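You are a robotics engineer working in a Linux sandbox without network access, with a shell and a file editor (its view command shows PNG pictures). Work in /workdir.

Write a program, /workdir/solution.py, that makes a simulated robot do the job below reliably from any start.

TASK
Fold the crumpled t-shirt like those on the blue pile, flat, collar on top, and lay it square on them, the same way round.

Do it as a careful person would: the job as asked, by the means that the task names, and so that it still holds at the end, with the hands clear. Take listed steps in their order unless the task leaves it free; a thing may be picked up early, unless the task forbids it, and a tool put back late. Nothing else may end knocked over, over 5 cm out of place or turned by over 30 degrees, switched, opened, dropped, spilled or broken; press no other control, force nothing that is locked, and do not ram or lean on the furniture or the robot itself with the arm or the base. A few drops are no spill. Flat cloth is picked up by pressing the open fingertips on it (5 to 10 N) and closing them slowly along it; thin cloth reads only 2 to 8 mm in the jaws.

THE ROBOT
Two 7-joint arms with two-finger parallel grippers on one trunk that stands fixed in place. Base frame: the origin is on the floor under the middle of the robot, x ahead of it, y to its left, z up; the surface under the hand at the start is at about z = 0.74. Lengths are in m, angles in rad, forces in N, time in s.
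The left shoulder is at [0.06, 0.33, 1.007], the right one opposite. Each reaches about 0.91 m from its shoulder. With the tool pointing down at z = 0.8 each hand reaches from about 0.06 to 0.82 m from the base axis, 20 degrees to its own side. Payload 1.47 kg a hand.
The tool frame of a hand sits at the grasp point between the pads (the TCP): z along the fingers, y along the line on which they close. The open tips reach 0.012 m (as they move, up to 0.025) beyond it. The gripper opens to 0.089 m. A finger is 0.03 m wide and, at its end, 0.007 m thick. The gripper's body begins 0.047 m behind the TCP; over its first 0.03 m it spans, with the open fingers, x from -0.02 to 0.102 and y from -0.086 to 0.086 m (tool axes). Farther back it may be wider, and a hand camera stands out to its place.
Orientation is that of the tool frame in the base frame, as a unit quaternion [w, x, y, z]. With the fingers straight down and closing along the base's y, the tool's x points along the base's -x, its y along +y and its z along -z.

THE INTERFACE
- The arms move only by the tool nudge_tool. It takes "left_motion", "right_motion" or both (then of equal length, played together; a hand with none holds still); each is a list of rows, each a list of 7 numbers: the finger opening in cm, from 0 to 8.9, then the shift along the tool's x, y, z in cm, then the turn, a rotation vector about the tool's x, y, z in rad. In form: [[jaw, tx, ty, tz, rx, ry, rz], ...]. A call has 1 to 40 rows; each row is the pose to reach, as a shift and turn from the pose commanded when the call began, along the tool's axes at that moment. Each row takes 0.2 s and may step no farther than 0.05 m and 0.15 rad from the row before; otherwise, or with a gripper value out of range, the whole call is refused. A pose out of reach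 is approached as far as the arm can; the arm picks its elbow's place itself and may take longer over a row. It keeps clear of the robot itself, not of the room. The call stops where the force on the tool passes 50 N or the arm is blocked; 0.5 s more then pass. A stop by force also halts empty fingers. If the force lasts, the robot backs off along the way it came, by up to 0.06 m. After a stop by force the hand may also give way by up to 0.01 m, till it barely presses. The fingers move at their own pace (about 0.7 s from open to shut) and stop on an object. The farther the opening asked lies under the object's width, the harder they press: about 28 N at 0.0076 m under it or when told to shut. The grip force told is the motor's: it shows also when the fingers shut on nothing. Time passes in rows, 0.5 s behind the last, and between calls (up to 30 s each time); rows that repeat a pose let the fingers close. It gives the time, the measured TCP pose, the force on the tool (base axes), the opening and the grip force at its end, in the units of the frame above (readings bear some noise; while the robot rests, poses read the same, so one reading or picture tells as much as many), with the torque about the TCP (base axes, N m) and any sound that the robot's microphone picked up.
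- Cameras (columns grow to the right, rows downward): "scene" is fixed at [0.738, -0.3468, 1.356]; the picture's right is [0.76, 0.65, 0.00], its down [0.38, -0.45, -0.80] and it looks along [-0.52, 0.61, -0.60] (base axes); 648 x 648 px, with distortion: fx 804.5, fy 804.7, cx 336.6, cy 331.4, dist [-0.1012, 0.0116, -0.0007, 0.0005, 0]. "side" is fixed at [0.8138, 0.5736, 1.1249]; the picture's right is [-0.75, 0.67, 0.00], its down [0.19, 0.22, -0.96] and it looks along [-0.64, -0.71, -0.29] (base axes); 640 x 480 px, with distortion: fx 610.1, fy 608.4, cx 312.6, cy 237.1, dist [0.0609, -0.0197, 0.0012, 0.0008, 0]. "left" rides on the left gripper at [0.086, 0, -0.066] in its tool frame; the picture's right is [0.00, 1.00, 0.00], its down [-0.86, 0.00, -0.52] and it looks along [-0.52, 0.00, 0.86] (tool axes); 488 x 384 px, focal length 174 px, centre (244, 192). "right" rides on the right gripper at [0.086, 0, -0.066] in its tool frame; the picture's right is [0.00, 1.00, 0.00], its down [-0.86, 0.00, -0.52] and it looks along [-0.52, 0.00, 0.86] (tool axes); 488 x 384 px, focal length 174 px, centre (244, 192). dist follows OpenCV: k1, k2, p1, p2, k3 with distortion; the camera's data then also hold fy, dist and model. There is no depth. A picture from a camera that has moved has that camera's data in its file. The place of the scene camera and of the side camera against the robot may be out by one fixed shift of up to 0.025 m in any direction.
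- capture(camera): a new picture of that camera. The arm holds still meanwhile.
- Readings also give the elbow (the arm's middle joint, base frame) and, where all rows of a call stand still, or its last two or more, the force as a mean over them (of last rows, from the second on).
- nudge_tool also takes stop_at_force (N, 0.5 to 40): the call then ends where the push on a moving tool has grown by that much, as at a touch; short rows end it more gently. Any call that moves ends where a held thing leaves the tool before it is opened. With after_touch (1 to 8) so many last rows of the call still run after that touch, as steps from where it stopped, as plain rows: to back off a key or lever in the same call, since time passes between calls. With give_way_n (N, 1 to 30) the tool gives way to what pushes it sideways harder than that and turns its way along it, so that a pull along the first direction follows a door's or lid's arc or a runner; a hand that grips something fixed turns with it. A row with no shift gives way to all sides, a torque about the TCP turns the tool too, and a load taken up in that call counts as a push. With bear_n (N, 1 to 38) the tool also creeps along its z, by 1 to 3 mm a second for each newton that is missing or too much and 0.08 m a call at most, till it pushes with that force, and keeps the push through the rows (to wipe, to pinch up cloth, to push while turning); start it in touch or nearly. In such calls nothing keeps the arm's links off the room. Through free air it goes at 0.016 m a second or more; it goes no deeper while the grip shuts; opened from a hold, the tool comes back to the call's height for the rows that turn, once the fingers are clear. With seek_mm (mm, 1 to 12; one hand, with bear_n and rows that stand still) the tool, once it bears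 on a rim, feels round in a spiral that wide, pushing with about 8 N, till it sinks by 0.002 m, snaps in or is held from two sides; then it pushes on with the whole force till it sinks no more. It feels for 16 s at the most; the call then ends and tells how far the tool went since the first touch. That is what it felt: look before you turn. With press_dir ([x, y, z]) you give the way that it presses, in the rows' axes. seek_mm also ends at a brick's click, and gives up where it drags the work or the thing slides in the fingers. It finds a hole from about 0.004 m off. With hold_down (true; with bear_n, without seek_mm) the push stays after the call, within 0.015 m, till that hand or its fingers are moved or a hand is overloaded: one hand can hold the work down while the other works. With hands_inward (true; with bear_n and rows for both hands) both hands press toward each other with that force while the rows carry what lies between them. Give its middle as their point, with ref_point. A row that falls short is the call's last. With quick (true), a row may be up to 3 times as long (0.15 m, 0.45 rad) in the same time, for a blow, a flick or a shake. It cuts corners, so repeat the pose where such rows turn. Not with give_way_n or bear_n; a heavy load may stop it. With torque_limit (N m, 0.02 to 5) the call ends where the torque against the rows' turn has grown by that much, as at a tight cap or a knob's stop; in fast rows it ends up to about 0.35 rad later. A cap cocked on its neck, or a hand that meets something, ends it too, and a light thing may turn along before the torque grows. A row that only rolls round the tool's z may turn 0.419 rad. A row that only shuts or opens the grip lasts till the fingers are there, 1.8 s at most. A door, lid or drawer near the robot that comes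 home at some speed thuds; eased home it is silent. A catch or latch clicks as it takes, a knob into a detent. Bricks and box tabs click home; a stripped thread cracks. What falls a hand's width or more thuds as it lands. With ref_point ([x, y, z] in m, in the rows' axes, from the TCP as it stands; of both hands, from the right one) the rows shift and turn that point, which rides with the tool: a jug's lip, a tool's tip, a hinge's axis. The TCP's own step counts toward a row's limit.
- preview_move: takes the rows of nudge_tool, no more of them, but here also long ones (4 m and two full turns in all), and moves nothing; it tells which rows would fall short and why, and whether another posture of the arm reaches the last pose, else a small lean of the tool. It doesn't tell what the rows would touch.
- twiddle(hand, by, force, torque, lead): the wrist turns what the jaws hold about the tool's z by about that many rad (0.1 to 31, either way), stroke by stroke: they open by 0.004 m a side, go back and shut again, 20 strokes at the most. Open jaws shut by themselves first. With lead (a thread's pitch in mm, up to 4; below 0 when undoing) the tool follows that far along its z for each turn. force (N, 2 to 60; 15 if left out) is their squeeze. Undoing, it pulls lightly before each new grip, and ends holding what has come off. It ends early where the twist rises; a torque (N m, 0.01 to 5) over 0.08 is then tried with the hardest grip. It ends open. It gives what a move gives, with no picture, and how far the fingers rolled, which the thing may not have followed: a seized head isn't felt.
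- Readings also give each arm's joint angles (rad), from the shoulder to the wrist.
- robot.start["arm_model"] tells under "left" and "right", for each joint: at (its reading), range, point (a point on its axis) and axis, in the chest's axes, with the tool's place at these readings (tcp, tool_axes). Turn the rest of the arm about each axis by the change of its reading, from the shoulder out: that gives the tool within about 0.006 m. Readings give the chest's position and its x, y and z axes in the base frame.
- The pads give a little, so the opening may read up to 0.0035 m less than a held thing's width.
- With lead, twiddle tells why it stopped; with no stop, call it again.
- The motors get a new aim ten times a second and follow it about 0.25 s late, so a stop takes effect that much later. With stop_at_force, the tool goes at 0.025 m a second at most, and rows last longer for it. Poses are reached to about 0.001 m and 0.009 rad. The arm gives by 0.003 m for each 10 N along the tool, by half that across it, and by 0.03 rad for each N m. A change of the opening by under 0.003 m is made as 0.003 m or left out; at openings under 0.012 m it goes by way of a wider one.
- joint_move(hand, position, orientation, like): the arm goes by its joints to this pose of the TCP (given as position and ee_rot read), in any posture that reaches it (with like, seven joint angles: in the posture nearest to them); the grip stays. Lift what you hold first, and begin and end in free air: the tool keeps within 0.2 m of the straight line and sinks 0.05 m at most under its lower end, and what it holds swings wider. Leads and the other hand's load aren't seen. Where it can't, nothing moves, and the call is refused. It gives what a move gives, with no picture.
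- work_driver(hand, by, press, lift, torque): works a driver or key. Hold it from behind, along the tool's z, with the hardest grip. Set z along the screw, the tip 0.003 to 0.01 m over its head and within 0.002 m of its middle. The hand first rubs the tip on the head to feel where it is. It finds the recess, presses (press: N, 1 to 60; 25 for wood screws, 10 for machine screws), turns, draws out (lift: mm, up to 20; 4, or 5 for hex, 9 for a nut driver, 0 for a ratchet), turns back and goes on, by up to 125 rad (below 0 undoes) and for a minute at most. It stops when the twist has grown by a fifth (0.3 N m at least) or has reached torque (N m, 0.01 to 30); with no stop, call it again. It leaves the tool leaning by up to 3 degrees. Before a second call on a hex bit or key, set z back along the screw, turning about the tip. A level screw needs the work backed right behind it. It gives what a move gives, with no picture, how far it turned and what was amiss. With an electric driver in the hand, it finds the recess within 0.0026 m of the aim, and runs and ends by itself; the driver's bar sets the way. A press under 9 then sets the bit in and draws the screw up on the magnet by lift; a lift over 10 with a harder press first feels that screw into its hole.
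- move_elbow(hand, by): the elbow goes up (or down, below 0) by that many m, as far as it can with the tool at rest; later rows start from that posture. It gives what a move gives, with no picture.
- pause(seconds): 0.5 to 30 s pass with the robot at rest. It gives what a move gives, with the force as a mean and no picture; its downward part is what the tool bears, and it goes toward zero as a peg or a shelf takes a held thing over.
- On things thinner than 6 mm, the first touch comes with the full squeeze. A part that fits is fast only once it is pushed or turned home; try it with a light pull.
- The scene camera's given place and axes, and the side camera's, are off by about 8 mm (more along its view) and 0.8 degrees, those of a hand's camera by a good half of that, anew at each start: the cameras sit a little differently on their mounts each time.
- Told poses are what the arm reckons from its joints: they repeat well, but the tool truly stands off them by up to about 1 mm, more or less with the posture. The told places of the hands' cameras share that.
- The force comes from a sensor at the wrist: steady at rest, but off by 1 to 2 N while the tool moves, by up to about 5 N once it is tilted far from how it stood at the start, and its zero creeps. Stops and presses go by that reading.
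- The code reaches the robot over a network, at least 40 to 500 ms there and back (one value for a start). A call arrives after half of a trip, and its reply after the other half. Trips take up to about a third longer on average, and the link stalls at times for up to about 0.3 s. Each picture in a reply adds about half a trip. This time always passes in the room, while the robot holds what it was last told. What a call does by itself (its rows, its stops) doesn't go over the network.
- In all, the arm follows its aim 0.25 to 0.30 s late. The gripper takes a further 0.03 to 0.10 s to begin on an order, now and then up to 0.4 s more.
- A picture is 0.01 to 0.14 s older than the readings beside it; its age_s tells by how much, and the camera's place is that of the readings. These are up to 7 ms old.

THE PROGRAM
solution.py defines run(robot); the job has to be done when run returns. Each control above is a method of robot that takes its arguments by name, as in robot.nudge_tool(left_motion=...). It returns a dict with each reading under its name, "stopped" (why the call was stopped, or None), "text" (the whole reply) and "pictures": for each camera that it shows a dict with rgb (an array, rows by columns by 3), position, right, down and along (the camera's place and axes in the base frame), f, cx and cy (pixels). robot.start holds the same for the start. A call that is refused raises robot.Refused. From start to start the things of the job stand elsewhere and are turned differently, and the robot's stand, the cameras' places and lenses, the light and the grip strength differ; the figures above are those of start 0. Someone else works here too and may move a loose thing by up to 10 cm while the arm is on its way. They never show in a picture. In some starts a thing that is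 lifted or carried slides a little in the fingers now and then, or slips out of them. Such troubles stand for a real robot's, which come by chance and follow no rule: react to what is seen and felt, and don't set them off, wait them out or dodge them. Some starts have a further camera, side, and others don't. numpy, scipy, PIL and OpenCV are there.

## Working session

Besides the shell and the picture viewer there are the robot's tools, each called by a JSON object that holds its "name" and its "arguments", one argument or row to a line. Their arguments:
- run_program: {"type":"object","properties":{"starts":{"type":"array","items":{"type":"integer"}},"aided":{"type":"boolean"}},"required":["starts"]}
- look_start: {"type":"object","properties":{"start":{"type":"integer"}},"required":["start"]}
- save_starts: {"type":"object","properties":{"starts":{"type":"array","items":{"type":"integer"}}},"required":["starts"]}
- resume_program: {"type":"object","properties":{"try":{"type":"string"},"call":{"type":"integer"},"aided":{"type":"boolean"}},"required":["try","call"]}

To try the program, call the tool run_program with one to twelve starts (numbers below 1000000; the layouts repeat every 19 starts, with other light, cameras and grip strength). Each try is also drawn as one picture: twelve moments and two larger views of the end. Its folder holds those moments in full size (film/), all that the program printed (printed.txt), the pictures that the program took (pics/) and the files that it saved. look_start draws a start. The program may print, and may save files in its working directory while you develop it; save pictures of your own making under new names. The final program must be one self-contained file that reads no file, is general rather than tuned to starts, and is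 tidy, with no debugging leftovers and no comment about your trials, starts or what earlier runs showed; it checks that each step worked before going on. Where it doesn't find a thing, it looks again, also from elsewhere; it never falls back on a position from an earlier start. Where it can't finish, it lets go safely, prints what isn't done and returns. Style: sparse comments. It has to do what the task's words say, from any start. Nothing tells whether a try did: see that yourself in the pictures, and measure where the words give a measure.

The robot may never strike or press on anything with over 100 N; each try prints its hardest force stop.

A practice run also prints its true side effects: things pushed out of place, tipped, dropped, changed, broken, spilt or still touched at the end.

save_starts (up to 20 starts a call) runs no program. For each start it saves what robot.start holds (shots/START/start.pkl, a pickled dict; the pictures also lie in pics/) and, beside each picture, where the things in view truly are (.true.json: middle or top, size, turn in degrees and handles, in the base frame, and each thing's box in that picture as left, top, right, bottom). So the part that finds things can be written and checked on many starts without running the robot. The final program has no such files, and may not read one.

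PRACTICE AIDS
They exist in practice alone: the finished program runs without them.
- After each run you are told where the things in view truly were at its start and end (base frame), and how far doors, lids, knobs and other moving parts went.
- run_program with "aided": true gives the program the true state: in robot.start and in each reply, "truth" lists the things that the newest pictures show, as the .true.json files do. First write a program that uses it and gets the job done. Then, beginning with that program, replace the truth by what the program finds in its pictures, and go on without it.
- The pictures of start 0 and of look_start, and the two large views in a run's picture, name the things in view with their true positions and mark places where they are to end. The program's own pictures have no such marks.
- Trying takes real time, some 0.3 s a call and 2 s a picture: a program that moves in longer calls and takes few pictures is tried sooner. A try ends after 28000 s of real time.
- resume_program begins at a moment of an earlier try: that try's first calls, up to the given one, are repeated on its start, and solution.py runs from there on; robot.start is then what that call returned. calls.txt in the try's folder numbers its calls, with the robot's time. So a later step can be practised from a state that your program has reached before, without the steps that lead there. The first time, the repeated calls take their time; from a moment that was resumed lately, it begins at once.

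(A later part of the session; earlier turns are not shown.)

View /workdir/viz/starts_a.png

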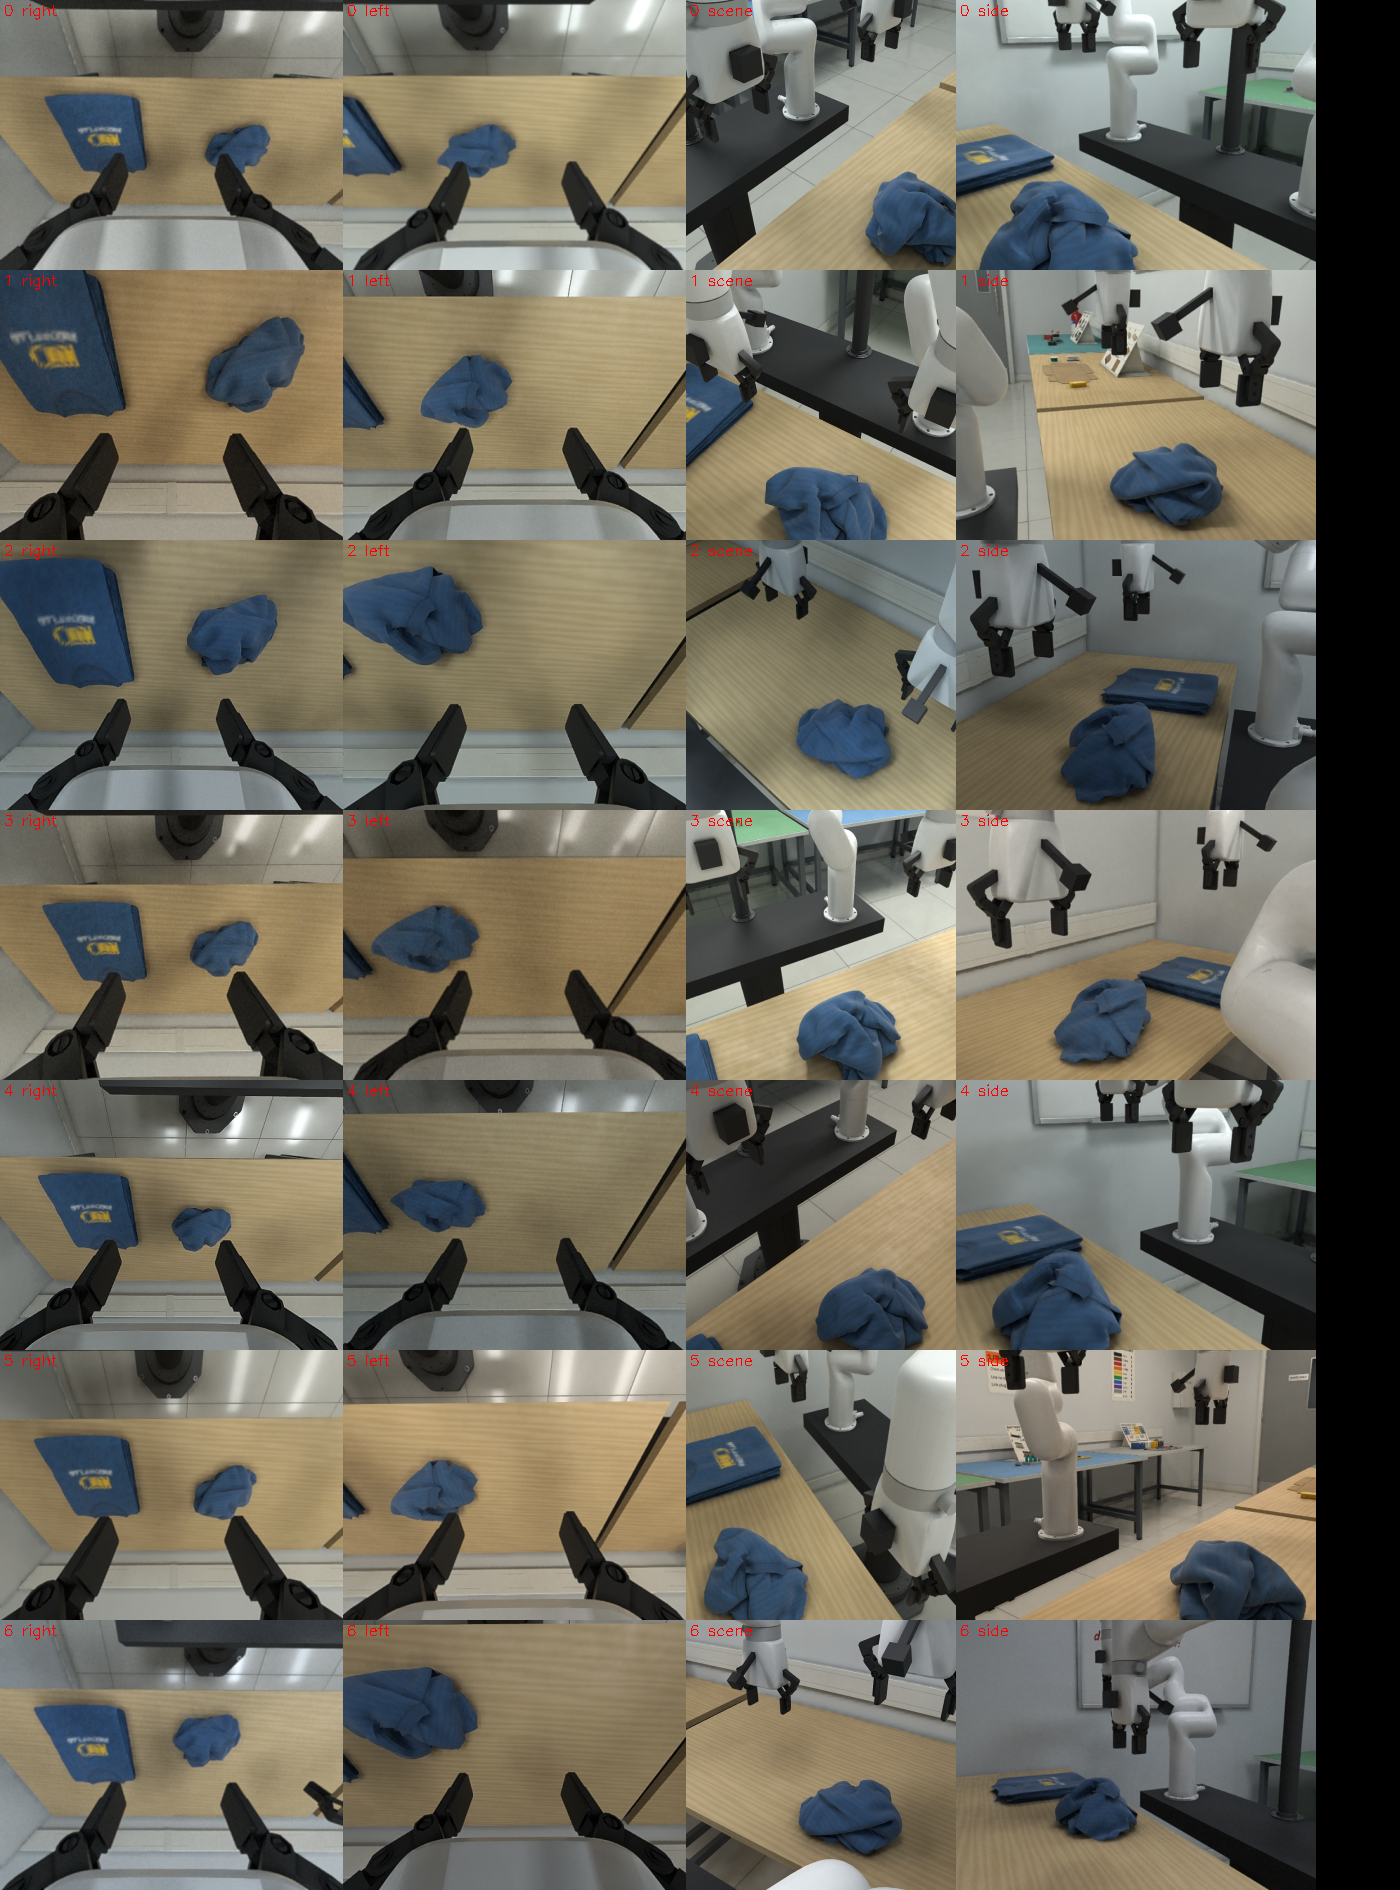

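View /workdir/viz/starts_b.png

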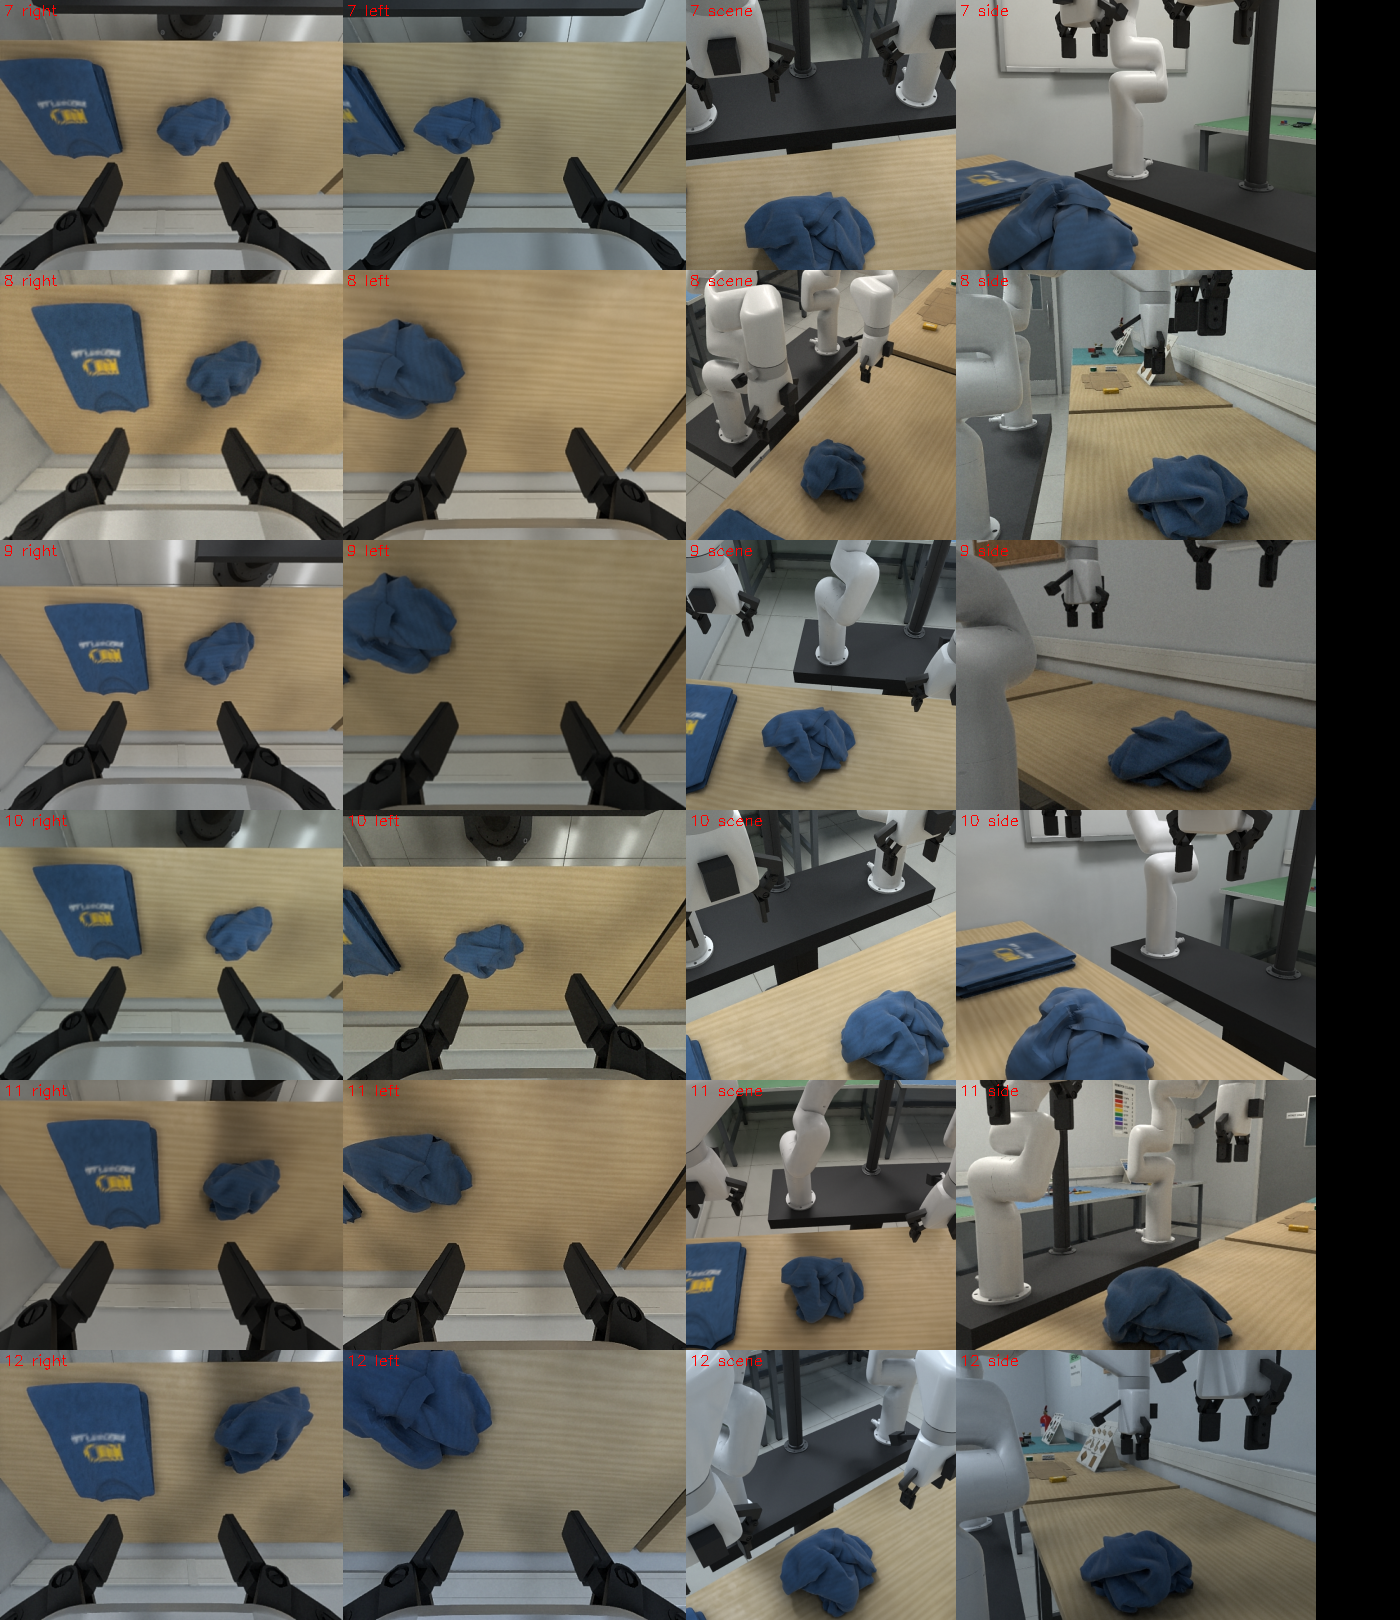

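View /workdir/viz/starts_c.png

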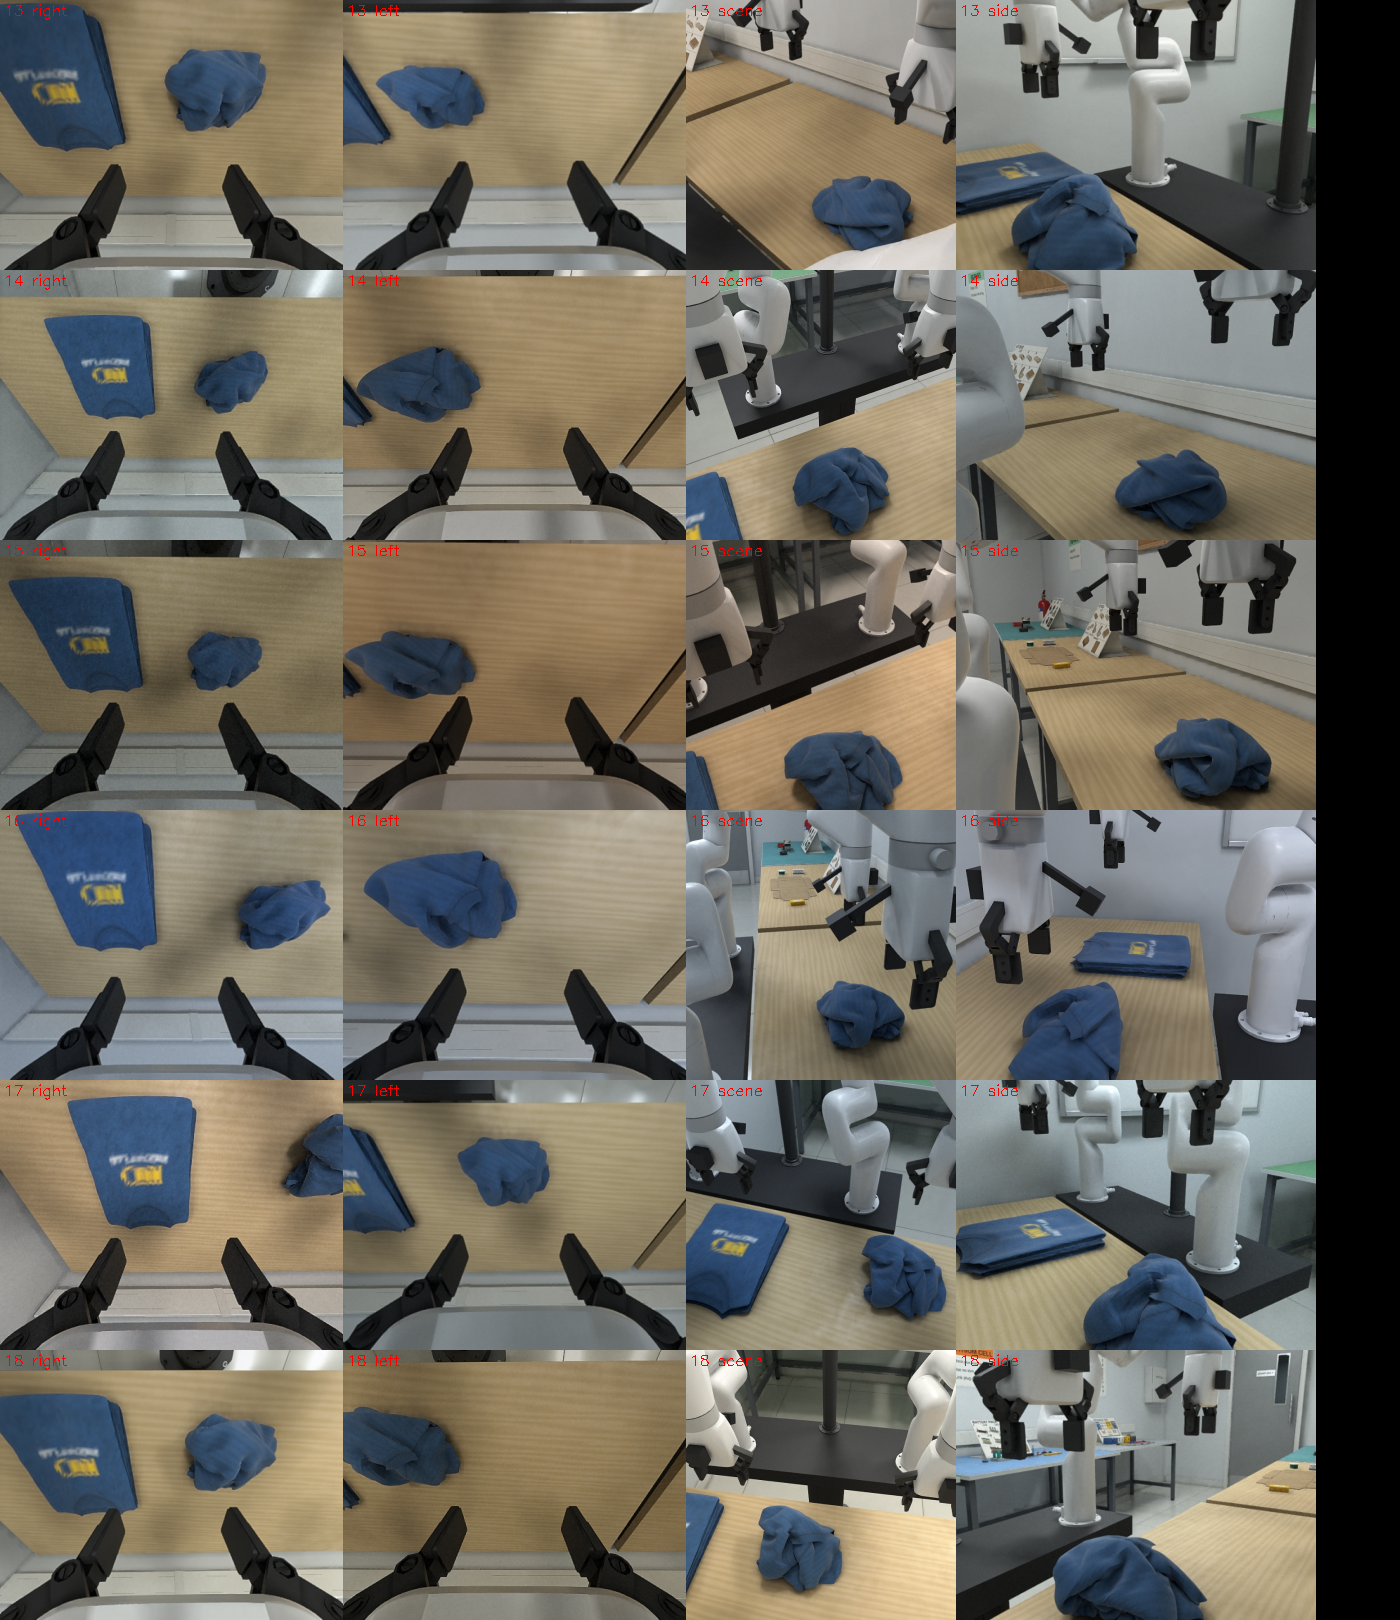

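```bash
cd /workdir; cat > viz/common.py <<'EOF'
import pickle, json, numpy as np, cv2
from PIL import Image
def project(pic, P):
    d=np.asarray(P,float)-np.asarray(pic['position'])
    z=d@np.asarray(pic['along']); x=d@np.asarray(pic['right'])/z; y=d@np.asarray(pic['down'])/z
    if pic.get('dist') is not None:
        k1,k2,p1,p2,k3=pic['dist']; r2=x*x+y*y; g=1+k1*r2+k2*r2**2+k3*r2**3
        x,y=x*g+2*p1*x*y+p2*(r2+2*x*x), y*g+p1*(r2+2*y*y)+2*p2*x*y
        z=np.where(r2>1,-1,z)
    return pic['cx']+pic['f']*x, pic['cy']+pic.get('fy',pic['f'])*y, z
def ortho(pic,z,xr,yr,res=0.002):
    xs=np.arange(xr[1],xr[0],-res); ys=np.arange(yr[1],yr[0],-res)
    X,Y=np.meshgrid(xs,ys,indexing='ij')
    u,v,d=project(pic,np.stack([X,Y,np.full_like(X,z)],-1))
    u=np.where(d>0.01,u,-10); 
    return cv2.remap(pic['rgb'],u.astype('f4'),v.astype('f4'),cv2.INTER_CUBIC)
def grid(im,xr,yr,res=0.002,step=0.1):
    im=im.copy()
    for x in np.arange(np.ceil(xr[0]/step)*step,xr[1],step):
        r=int((xr[1]-x)/res); cv2.line(im,(0,r),(12,r),(255,0,0),1); cv2.putText(im,f'{x:.1f}',(14,r+4),0,0.4,(255,0,0),1)
        for y in np.arange(np.ceil(yr[0]/step)*step,yr[1],step):
            cv2.circle(im,(int((yr[1]-y)/res),r),1,(255,0,0),-1)
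    for y in np.arange(np.ceil(yr[0]/step)*step,yr[1],step):
        c=int((yr[1]-y)/res); cv2.putText(im,f'{y:.1f}',(c-12,12),0,0.4,(255,0,0),1)
    return im
EOF
python3 - <<'EOF'
import sys; sys.path.insert(0,'viz')
from common import *
out=[]
for i in (0,9):
    s=pickle.load(open(f'shots/{i}/start.pkl','rb'))
    xr=(0.0,1.3); yr=(-1.4,1.3)
    a=ortho(s['pictures']['right'],0.74,xr,yr); b=ortho(s['pictures']['left'],0.74,xr,yr)
    ys=np.arange(yr[1],yr[0],-0.002); m=ys>(s['left_position'][1]+s['right_position'][1])/2+0.1
    a[:,m]=b[:,m]
    out.append(grid(a,xr,yr))
Image.fromarray(np.vstack(out)).save('viz/o.png')
EOF
```

```text
(no output)
```

View /workdir/viz/o.png

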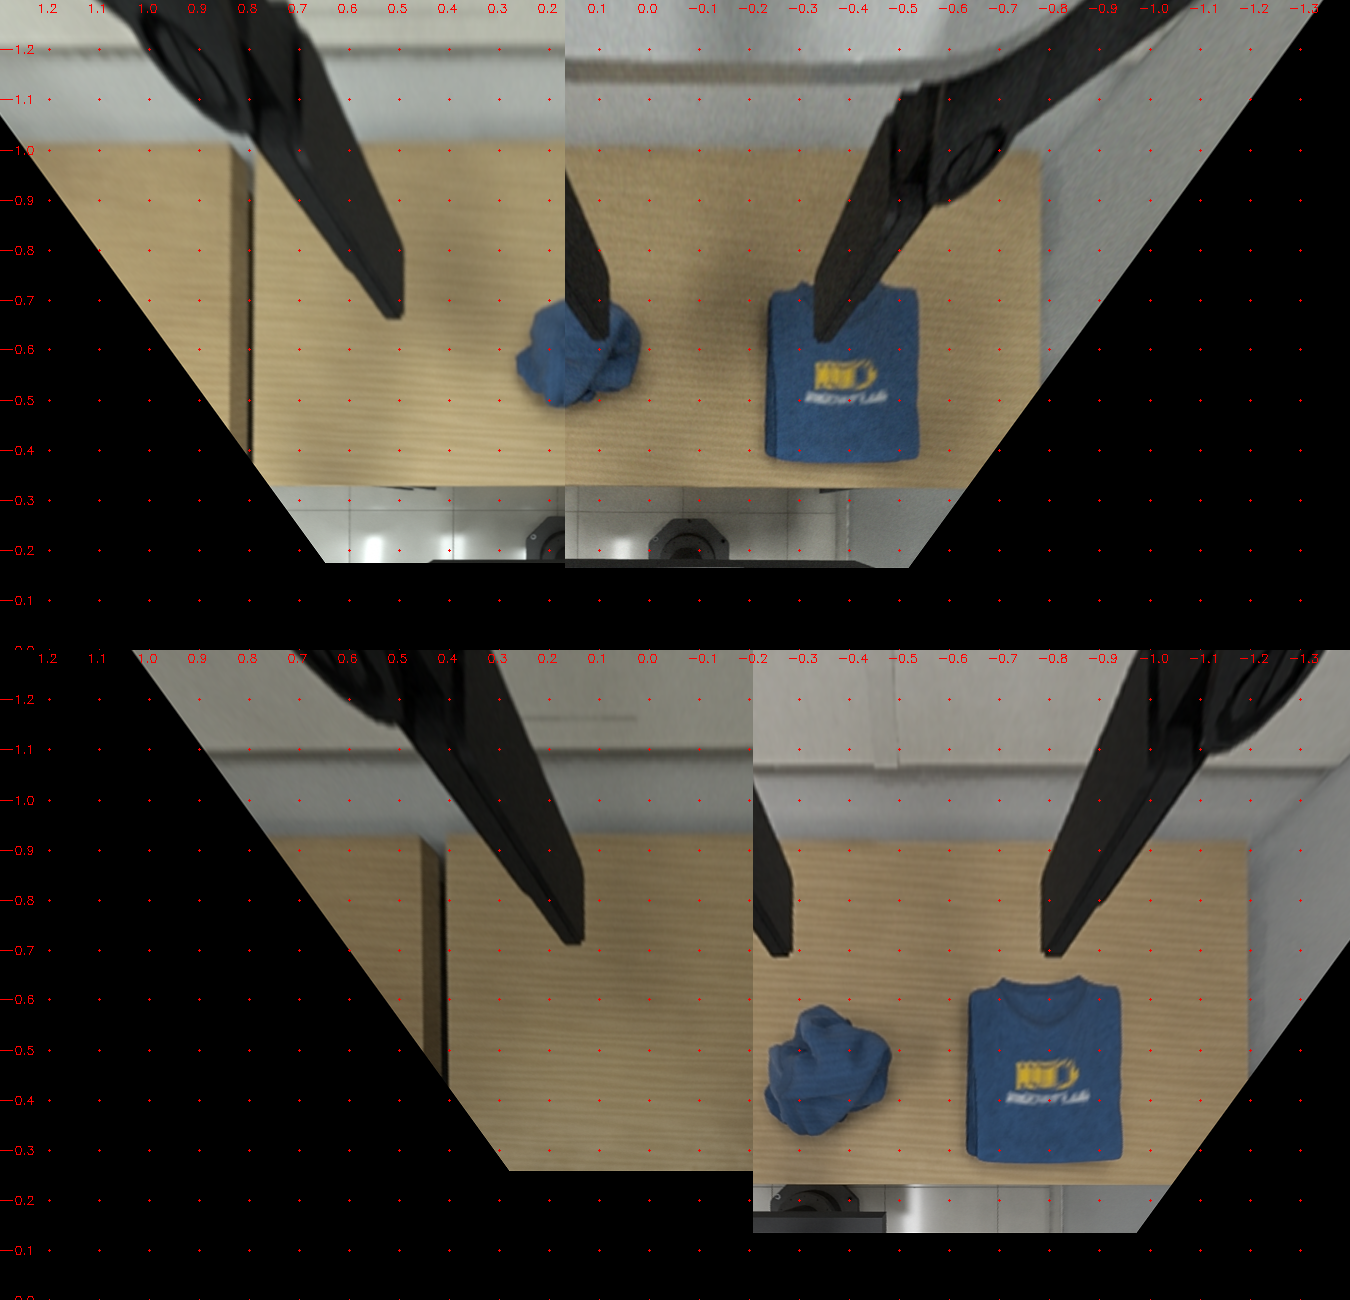

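{"name": "look_start", "arguments": {
  "start": 9
}}

```text
time: 0.0
left_position: [0.4566, -0.0758, 1.0393]
left_ee_rot: [0.0, 0.0, 1.0, 0.0]
left_contact_force: [0.0, 0.0, 0.0]
left_moment: [0.0, 0.0, 0.0]
left_opening: 0.0888
left_grasp_force: 0.2
left_joint angles: [0.742, 0.316, 0.068, 1.429, -0.021, 1.398, -2.33]
left_elbow: [0.1609, 0.2321, 1.2689]
right_position: [0.3551, -0.5339, 1.119]
right_ee_rot: [0.001, 0.0, 1.0, 0.0]
right_contact_force: [0.0, 0.0, 0.0]
right_moment: [0.0, 0.0, 0.0]
right_opening: 0.0888
right_grasp_force: 0.0
right_joint angles: [-0.962, -0.407, 0.271, 1.986, 0.108, 1.548, 2.428]
right_elbow: [0.0322, -0.2653, 1.2962]
chest position: [0.0001, -0.0, 1.0071]
chest axes: [[1.0, 0.0, 0.0], [0.0, 1.0, 0.0], [0.0, 0.0, 1.0]]
pictures: runs/002_start9/pics/000_scene.png, runs/002_start9/pics/000_right.png, runs/002_start9/pics/000_left.png, runs/002_start9/pics/000_side.png
```

```bash
cd /workdir; mkdir -p src; cat > src/base0.py <<'EOF'
import time, pickle
import numpy as np
import cv2
from scipy.spatial.transform import Rotation as Rot

HANDS = ("left", "right")
DOWN = np.array([[-1.0, 0, 0], [0, 1, 0], [0, 0, -1]])

def Rz(a): return Rot.from_rotvec([0, 0, a]).as_matrix()
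def Ry(a): return Rot.from_rotvec([0, a, 0]).as_matrix()
def Rx(a): return Rot.from_rotvec([a, 0, 0]).as_matrix()
def tool(yaw=0.0, tilt=0.0, roll=0.0):
    return Rz(yaw) @ Ry(-tilt) @ DOWN @ Rz(roll)

class Bot:
    def __init__(s, robot):
        s.r = robot
        s.st = robot.start
        s.jaw = {h: (8.9 if s.st[h + "_opening"] > 0.08 else (0.0 if s.st[h+"_grasp_force"]>3 else 100*s.st[h + "_opening"])) for h in HANDS}
        s.log = []
    def pos(s, h): return np.array(s.st[h + "_position"], float)
    def rot(s, h):
        w, x, y, z = s.st[h + "_ee_rot"]
        return Rot.from_quat([x, y, z, w]).as_matrix()
    def rows(s, h, poses):
        p0, R0 = s.pos(h), s.rot(h)
        return [[float(j), *(100 * R0.T @ (p - p0)).tolist(), *Rot.from_matrix(R0.T @ R).as_rotvec().tolist()] for p, R, j in poses]
    def play(s, paths, **kw):
        n = len(next(iter(paths.values())))
        for i in range(0, n, 40):
            t=time.time()
            s.st = s.r.nudge_tool(**{h + "_motion": s.rows(h, p[i:i + 40]) for h, p in paths.items()}, **kw)
            for h, p in paths.items(): s.jaw[h] = p[i:i + 40][-1][2]
            s.show(time.time()-t, paths)
            if s.st["stopped"]: break
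        return s.st
    def show(s, dt, hs):
        print(f"t={s.st['time']} real={dt:.1f} stop={s.st['stopped']} pics={list(s.st.get('pictures',{}))}")
        for h in hs: print("   ", h, s.st[h+"_position"], s.st[h+"_contact_force"], s.st[h+"_opening"], s.st[h+"_grasp_force"], s.st[h+"_joint angles"])
        if "truth" in s.st:
            tr = s.st["truth"]
            for t in (tr if isinstance(tr,list) else tr.get('things',[])):
                if t['name']=='blue t-shirt': print("    truth", t)
    def go(s, step=0.04, turn=0.12, hold=0, opts={}, **goals):
        n = 1; G = {}
        for h, g in goals.items():
            g = list(g) + [None] * (3 - len(g))
            p = s.pos(h) if g[0] is None else np.array(g[0], float)
            R = s.rot(h) if g[1] is None else g[1]
            j = s.jaw[h] if g[2] is None else g[2]
            rv = Rot.from_matrix(s.rot(h).T @ R).as_rotvec()
            n = max(n, int(np.ceil(np.linalg.norm(p - s.pos(h)) / step)), int(np.ceil(np.linalg.norm(rv) / turn)))
            G[h] = p, rv, j
        paths = {h: [(s.pos(h) + (p - s.pos(h)) * min(k,n) / n, s.rot(h) @ Rot.from_rotvec(rv * min(k,n) / n).as_matrix(), j) for k in range(1, n + 1+hold)] for h, (p, rv, j) in G.items()}
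        return s.play(paths, **opts)
    def shot(s, cam, tag=None):
        t=time.time()
        r = s.r.capture(camera=cam)
        print(f"capture {cam} real={time.time()-t:.1f} keys={[k for k in r if not k.startswith(('left','right'))]}")
        if 'truth' in r: print('   ', r['truth'])
        return r["pictures"][cam]
EOF
cat src/base0.py > solution.py; cat >> solution.py <<'EOF'

def run(robot):
    b = Bot(robot)
    print([m for m in dir(robot) if not m.startswith('_')])
    print(robot.start.get('truth'))
    b.go(left=([0.59,0.14,0.95],tool()), right=([0.40,-0.2,1.1],tool()))
    print(b.st['text'])
    b.shot('left')
    b.go(left=([0.59,0.14,0.81],))
    b.go(left=(None,None,0),hold=3)
    b.go(left=([0.55,0.14,1.0],))
    b.shot('side')
    b.go(left=([0.6,0.1,1.55],tool(-0.4,1.4)), right=([0.35,-0.3,1.15],tool(1.0,0.9)))
    b.shot('right'); b.shot('side'); b.shot('scene')
    r=robot.pause(seconds=2); print(r['text'])
    print(robot.preview_move(left_motion=[[0,-30,0,0,0,0,0]])['text'])
EOF
```

```text
(no output)
```

{"name": "run_program", "arguments": {
  "starts": [0],
  "aided": true
}}

```text
start 0: the program ran to its end; ended at 20 s after 12 calls; force stops 0; side effects: lab shirt is still touched; picture: runs/003_start0/film.png
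truly, at the start (base frame, m): blue t-shirt middle [0.582, 0.138, 0.787], its own corners (two of the hem, then the upper outer ends) [[0.658, 0.099, 0.741], [0.637, 0.147, 0.741], [0.549, 0.258, 0.741], [0.653, 0.21, 0.741]], the middle of its top edge [0.602, 0.146, 0.838], 12% lying open; folded blue t-shirt middle [0.554, -0.374, 0.769], turned -89.0 degrees; folded blue t-shirt middle [0.571, -0.369, 0.749], turned -91.0 degrees
truly, at the end (base frame, m): blue t-shirt middle [0.65, 0.085, 1.489], its own corners (two of the hem, then the upper outer ends) [[0.752, 0.068, 1.277], [0.744, 0.128, 1.378], [0.699, 0.165, 1.457], [0.72, 0.11, 1.549]], the middle of its top edge [0.586, 0.105, 1.562], 8% lying open; folded blue t-shirt middle [0.554, -0.374, 0.769], turned -89.0 degrees
], [0.601, -0.007, 1.527], [0.746, 0.038, 1.292], [0.709, 0.161, 1.471]], 'top_z': 1.632, 'own_corners': [[0.75, 0.064, 1.276], [0.743, 0.127, 1.378], [0.699, 0.165, 1.457], [0.72, 0.111, 1.549]], 'lies_open': 0.08, 'neck': [0.586, 0.105, 1.562]}, {'name': 'folded blue t-shirt', 'centre': [0.554, -0.374, 0.769], 'size': [0.286, 0.372, 0.02], 'yaw': -89.0, 'tilt': 0, 'foot_top_z': [0.76, 0.779]}]
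capture side real=5.9 keys=['stopped', 'text', 'taken', 'truth', 'pictures']
    [{'name': 'blue t-shirt', 'centre': [0.65, 0.085, 1.489], 'corners': [[0.57, 0.125, 1.496], [0.618, -0.015, 1.519], [0.753, 0.045, 1.292], [0.7, 0.168, 1.466]], 'top_z': 1.631, 'own_corners': [[0.756, 0.071, 1.278], [0.742, 0.129, 1.378], [0.699, 0.165, 1.457], [0.72, 0.11, 1.549]], 'lies_open': 0.08, 'neck': [0.586, 0.105, 1.562]}, {'name': 'folded blue t-shirt', 'centre': [0.554, -0.374, 0.769], 'size': [0.286, 0.372, 0.02], 'yaw': -89.0, 'tilt': 0, 'foot_top_z': [0.76, 0.779]}]
capture scene real=5.9 keys=['stopped', 'text', 'taken', 'truth', 'pictures']
    [{'name': 'blue t-shirt', 'centre': [0.65, 0.085, 1.489], 'corners': [[0.573, 0.129, 1.506], [0.601, -0.007, 1.527], [0.747, 0.041, 1.29], [0.709, 0.161, 1.471]], 'top_z': 1.631, 'own_corners': [[0.75, 0.067, 1.276], [0.743, 0.126, 1.377], [0.699, 0.165, 1.457], [0.72, 0.11, 1.549]], 'lies_open': 0.08, 'neck': [0.586, 0.105, 1.561]}, {'name': 'folded blue t-shirt', 'centre': [0.554, -0.374, 0.769], 'size': [0.286, 0.372, 0.02], 'yaw': -89.0, 'tilt': 0, 'foot_top_z': [0.76, 0.779]}]
time: 19.2
left_position: [0.6007, 0.1, 1.5492]
left_ee_rot: [0.629, 0.153, 0.751, -0.132]
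left_contact_force: [0.1, 0.1, -0.9]
left_mean force: [0.15, 0.07, -1.09]
left_moment: [0.0, 0.14, 0.11]
left_opening: 0.0173
left_grasp_force: 24.5
left_joint angles: [2.178, -0.084, -1.669, 1.108, -0.195, 0.63, -3.044]
left_elbow: [0.1199, 0.3251, 1.299]
right_position: [0.3497, -0.2995, 1.1503]
right_ee_rot: [0.381, -0.431, 0.791, 0.208]
right_contact_force: [0.2, 0.3, -0.8]
right_mean force: [0.01, 0.3, -0.77]
right_moment: [0.06, -0.03, 0.0]
right_opening: 0.0887
right_grasp_force: 0.1
right_joint angles: [1.681, -1.995, -0.456, 2.456, -0.937, 1.669, -3.06]
right_elbow: [0.114, -0.6119, 0.929]
chest position: [0.0, -0.0001, 1.0069]
chest axes: [[1.0, 0.0, 0.0], [0.0, 1.0, 0.0], [0.0, 0.0, 1.0]]
left hand would fall short: row 1 (row 1: joint 1 at its end (1 is at the shoulder); short by 0.258 m and 0.0 rad; no clear posture reaches the last pose from here)
```

```bash
cd /workdir; ls -R runs | head -60
```

```text
runs:
002_start9
003_start0

runs/002_start9:
pics

runs/002_start9/pics:
000_left.json
000_left.png
000_right.json
000_right.png
000_scene.json
000_scene.png
000_side.json
000_side.png

runs/003_start0:
calls.txt
film
film.png
pics
printed.txt
solution.py

runs/003_start0/film:
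00_0s.png
01_0s.png
02_5s.png
03_5s.png
04_5s.png
05_11s.png
06_11s.png
07_16s.png
08_16s.png
09_16s.png
10_20s.png
11_20s.png

runs/003_start0/pics:
000_left.json
000_left.png
000_right.json
000_right.png
000_scene.json
000_scene.png
000_side.json
000_side.png
002_left.json
002_left.png
008_side.json
008_side.png
010_right.json
010_right.png
011_side.json
011_side.png
012_scene.json
012_scene.png
```

```bash
cd /workdir; cut -c1-330 runs/003_start0/printed.txt | head -90; cat runs/003_start0/calls.txt | cut -c1-200
```

```text
['Refused', 'start']
[{'name': 'blue t-shirt', 'centre': [0.582, 0.138, 0.787], 'corners': [[0.482, 0.208, 0.758], [0.569, 0.01, 0.826], [0.684, 0.077, 0.766], [0.585, 0.271, 0.742]], 'top_z': 0.869, 'own_corners': [[0.658, 0.099, 0.741], [0.637, 0.147, 0.741], [0.549, 0.258, 0.741], [0.653, 0.21, 0.741]], 'lies_open': 0.12, 'neck': [0.602, 0.146, 0
t=2.9 real=2.5 stop=None pics=[]
    left [0.5898, 0.1401, 0.9506] [0.3, 0.2, 0.0] 0.0887 0.0 [0.609, 0.335, -0.309, 1.674, 0.11, 1.15, -2.869]
    right [0.3994, -0.2005, 1.0997] [0.0, -0.1, -0.2] 0.0887 0.0 [1.005, -0.449, -0.49, 2.033, -0.206, 1.511, -2.573]
    truth {'name': 'blue t-shirt', 'centre': [0.582, 0.138, 0.787], 'corners': [[0.482, 0.208, 0.758], [0.569, 0.01, 0.826], [0.684, 0.077, 0.766], [0.585, 0.271, 0.742]], 'top_z': 0.869, 'own_corners': [[0.658, 0.099, 0.741], [0.637, 0.147, 0.741], [0.549, 0.258, 0.741], [0.653, 0.21, 0.741]], 'lies_open': 0.12, 'neck': [0.602,
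time: 2.9
left_position: [0.5898, 0.1401, 0.9506]
left_ee_rot: [0.0, -0.001, 1.0, 0.0]
left_contact_force: [0.3, 0.2, 0.0]
left_moment: [-0.03, 0.05, 0.0]
left_opening: 0.0887
left_grasp_force: 0.0
left_joint angles: [0.609, 0.335, -0.309, 1.674, 0.11, 1.15, -2.869]
left_elbow: [0.187, 0.261, 1.267]
right_position: [0.3994, -0.2005, 1.0997]
right_ee_rot: [0.0, -0.001, 1.0, 0.0]
right_contact_force: [0.0, -0.1, -0.2]
right_moment: [0.02, 0.01, 0.0]
right_opening: 0.0887
right_grasp_force: 0.0
right_joint angles: [1.005, -0.449, -0.49, 2.033, -0.206, 1.511, -2.573]
right_elbow: [0.0352, -0.4149, 1.2911]
left joints allow a turn about the tool's z of: [0.175, -6.283]
right joints allow a turn about the tool's z of: [5.934, -1.571]
chest position: [0.0, -0.0001, 1.0069]
chest axes: [[1.0, 0.0, 0.0], [0.0, 1.0, 0.0], [0.0, 0.0, 1.0]]
capture left real=0.9 keys=['stopped', 'text', 'taken', 'truth', 'pictures']
    [{'name': 'blue t-shirt', 'centre': [0.582, 0.138, 0.787], 'corners': [[0.482, 0.208, 0.758], [0.569, 0.01, 0.826], [0.684, 0.077, 0.766], [0.585, 0.271, 0.742]], 'top_z': 0.869, 'own_corners': [[0.658, 0.099, 0.741], [0.637, 0.147, 0.741], [0.549, 0.258, 0.741], [0.653, 0.21, 0.741]], 'lies_open': 0.12, 'neck': [0.602, 0.14
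t=5.0 real=8.8 stop=None pics=[]
    left [0.5898, 0.1406, 0.8104] [0.3, -0.1, 1.5] 0.0887 0.4 [0.593, 0.517, -0.281, 1.836, 0.192, 0.815, -2.925]
    truth {'name': 'blue t-shirt', 'centre': [0.583, 0.138, 0.778], 'corners': [[0.483, 0.21, 0.757], [0.525, 0.031, 0.769], [0.698, 0.106, 0.782], [0.585, 0.271, 0.742]], 'top_z': 0.841, 'own_corners': [[0.658, 0.099, 0.741], [0.639, 0.146, 0.741], [0.549, 0.259, 0.741], [0.653, 0.21, 0.741]], 'lies_open': 0.12, 'neck': [0.603,
t=8.4 real=49.9 stop=None pics=[]
    left [0.5897, 0.1406, 0.812] [0.4, -0.5, 3.1] 0.0184 27.9 [0.593, 0.513, -0.279, 1.838, 0.188, 0.815, -2.922]
    truth {'name': 'blue t-shirt', 'centre': [0.584, 0.14, 0.776], 'corners': [[0.465, 0.183, 0.77], [0.53, 0.041, 0.777], [0.703, 0.12, 0.777], [0.61, 0.251, 0.752]], 'top_z': 0.842, 'own_corners': [[0.658, 0.099, 0.741], [0.642, 0.146, 0.741], [0.562, 0.25, 0.746], [0.648, 0.217, 0.748]], 'lies_open': 0.11, 'neck': [0.598, 0.1
t=11.0 real=35.9 stop=None pics=[]
    left [0.5511, 0.1389, 0.9974] [0.3, 0.3, -0.9] 0.0176 26.1 [0.621, 0.178, -0.274, 1.742, 0.051, 1.227, -2.803]
    truth {'name': 'blue t-shirt', 'centre': [0.552, 0.14, 0.914], 'corners': [[0.436, 0.18, 0.935], [0.494, 0.058, 0.901], [0.674, 0.097, 0.755], [0.597, 0.211, 0.94]], 'top_z': 1.028, 'own_corners': [[0.66, 0.101, 0.741], [0.607, 0.192, 0.775], [0.515, 0.218, 0.882], [0.608, 0.2, 0.901]], 'lies_open': 0.09, 'neck': [0.56, 0.13
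capture side real=5.1 keys=['stopped', 'text', 'taken', 'truth', 'pictures']
    [{'name': 'blue t-shirt', 'centre': [0.552, 0.14, 0.914], 'corners': [[0.436, 0.18, 0.935], [0.494, 0.058, 0.901], [0.674, 0.097, 0.755], [0.597, 0.211, 0.94]], 'top_z': 1.028, 'own_corners': [[0.66, 0.101, 0.741], [0.607, 0.19, 0.774], [0.515, 0.217, 0.881], [0.608, 0.2, 0.901]], 'lies_open': 0.09, 'neck': [0.56, 0.138, 1.0
t=15.4 real=53.6 stop=None pics=[]
    left [0.6003, 0.0988, 1.5502] [-0.2, -0.2, -1.1] 0.0173 24.6 [2.187, -0.086, -1.676, 1.107, -0.201, 0.628, -3.04]
    right [0.3496, -0.2999, 1.1504] [-0.1, 0.4, -0.7] 0.0887 0.1 [1.681, -1.998, -0.454, 2.457, -0.939, 1.669, -3.061]
    truth {'name': 'blue t-shirt', 'centre': [0.65, 0.084, 1.49], 'corners': [[0.569, 0.124, 1.497], [0.616, -0.016, 1.52], [0.759, 0.045, 1.295], [0.701, 0.167, 1.468]], 'top_z': 1.632, 'own_corners': [[0.762, 0.071, 1.281], [0.746, 0.126, 1.381], [0.699, 0.165, 1.458], [0.72, 0.109, 1.551]], 'lies_open': 0.09, 'neck': [0.585, 
capture right real=3.6 keys=['stopped', 'text', 'taken', 'truth', 'pictures']
    [{'name': 'blue t-shirt', 'centre': [0.65, 0.084, 1.49], 'corners': [[0.573, 0.129, 1.506], [0.601, -0.007, 1.527], [0.746, 0.038, 1.292], [0.709, 0.161, 1.471]], 'top_z': 1.632, 'own_corners': [[0.75, 0.064, 1.276], [0.743, 0.127, 1.378], [0.699, 0.165, 1.457], [0.72, 0.111, 1.549]], 'lies_open': 0.08, 'neck': [0.586, 0.105
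capture side real=5.9 keys=['stopped', 'text', 'taken', 'truth', 'pictures']
    [{'name': 'blue t-shirt', 'centre': [0.65, 0.085, 1.489], 'corners': [[0.57, 0.125, 1.496], [0.618, -0.015, 1.519], [0.753, 0.045, 1.292], [0.7, 0.168, 1.466]], 'top_z': 1.631, 'own_corners': [[0.756, 0.071, 1.278], [0.742, 0.129, 1.378], [0.699, 0.165, 1.457], [0.72, 0.11, 1.549]], 'lies_open': 0.08, 'neck': [0.586, 0.105, 
capture scene real=5.9 keys=['stopped', 'text', 'taken', 'truth', 'pictures']
    [{'name': 'blue t-shirt', 'centre': [0.65, 0.085, 1.489], 'corners': [[0.573, 0.129, 1.506], [0.601, -0.007, 1.527], [0.747, 0.041, 1.29], [0.709, 0.161, 1.471]], 'top_z': 1.631, 'own_corners': [[0.75, 0.067, 1.276], [0.743, 0.126, 1.377], [0.699, 0.165, 1.457], [0.72, 0.11, 1.549]], 'lies_open': 0.08, 'neck': [0.586, 0.105,
time: 19.2
left_position: [0.6007, 0.1, 1.5492]
left_ee_rot: [0.629, 0.153, 0.751, -0.132]
left_contact_force: [0.1, 0.1, -0.9]
left_mean force: [0.15, 0.07, -1.09]
left_moment: [0.0, 0.14, 0.11]
left_opening: 0.0173
left_grasp_force: 24.5
left_joint angles: [2.178, -0.084, -1.669, 1.108, -0.195, 0.63, -3.044]
left_elbow: [0.1199, 0.3251, 1.299]
right_position: [0.3497, -0.2995, 1.1503]
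right_ee_rot: [0.381, -0.431, 0.791, 0.208]
right_contact_force: [0.2, 0.3, -0.8]
right_mean force: [0.01, 0.3, -0.77]
right_moment: [0.06, -0.03, 0.0]
right_opening: 0.0887
right_grasp_force: 0.1
right_joint angles: [1.681, -1.995, -0.456, 2.456, -0.937, 1.669, -3.06]
right_elbow: [0.114, -0.6119, 0.929]
chest position: [0.0, -0.0001, 1.0069]
chest axes: [[1.0, 0.0, 0.0], [0.0, 1.0, 0.0], [0.0, 0.0, 1.0]]
left hand would fall short: row 1 (row 1: joint 1 at its end (1 is at the shoulder); short by 0.258 m and 0.0 rad; no clear posture reaches the last pose from here)
1 2.9 s nudge_tool
2 3.2 s capture
3 5.0 s nudge_tool
4 8.4 s nudge_tool
5 11.0 s nudge_tool
6 11.3 s capture
7 15.4 s nudge_tool
8 15.6 s capture
9 16.0 s capture
10 16.4 s capture
11 19.2 s pause
12 19.5 s preview_move
```

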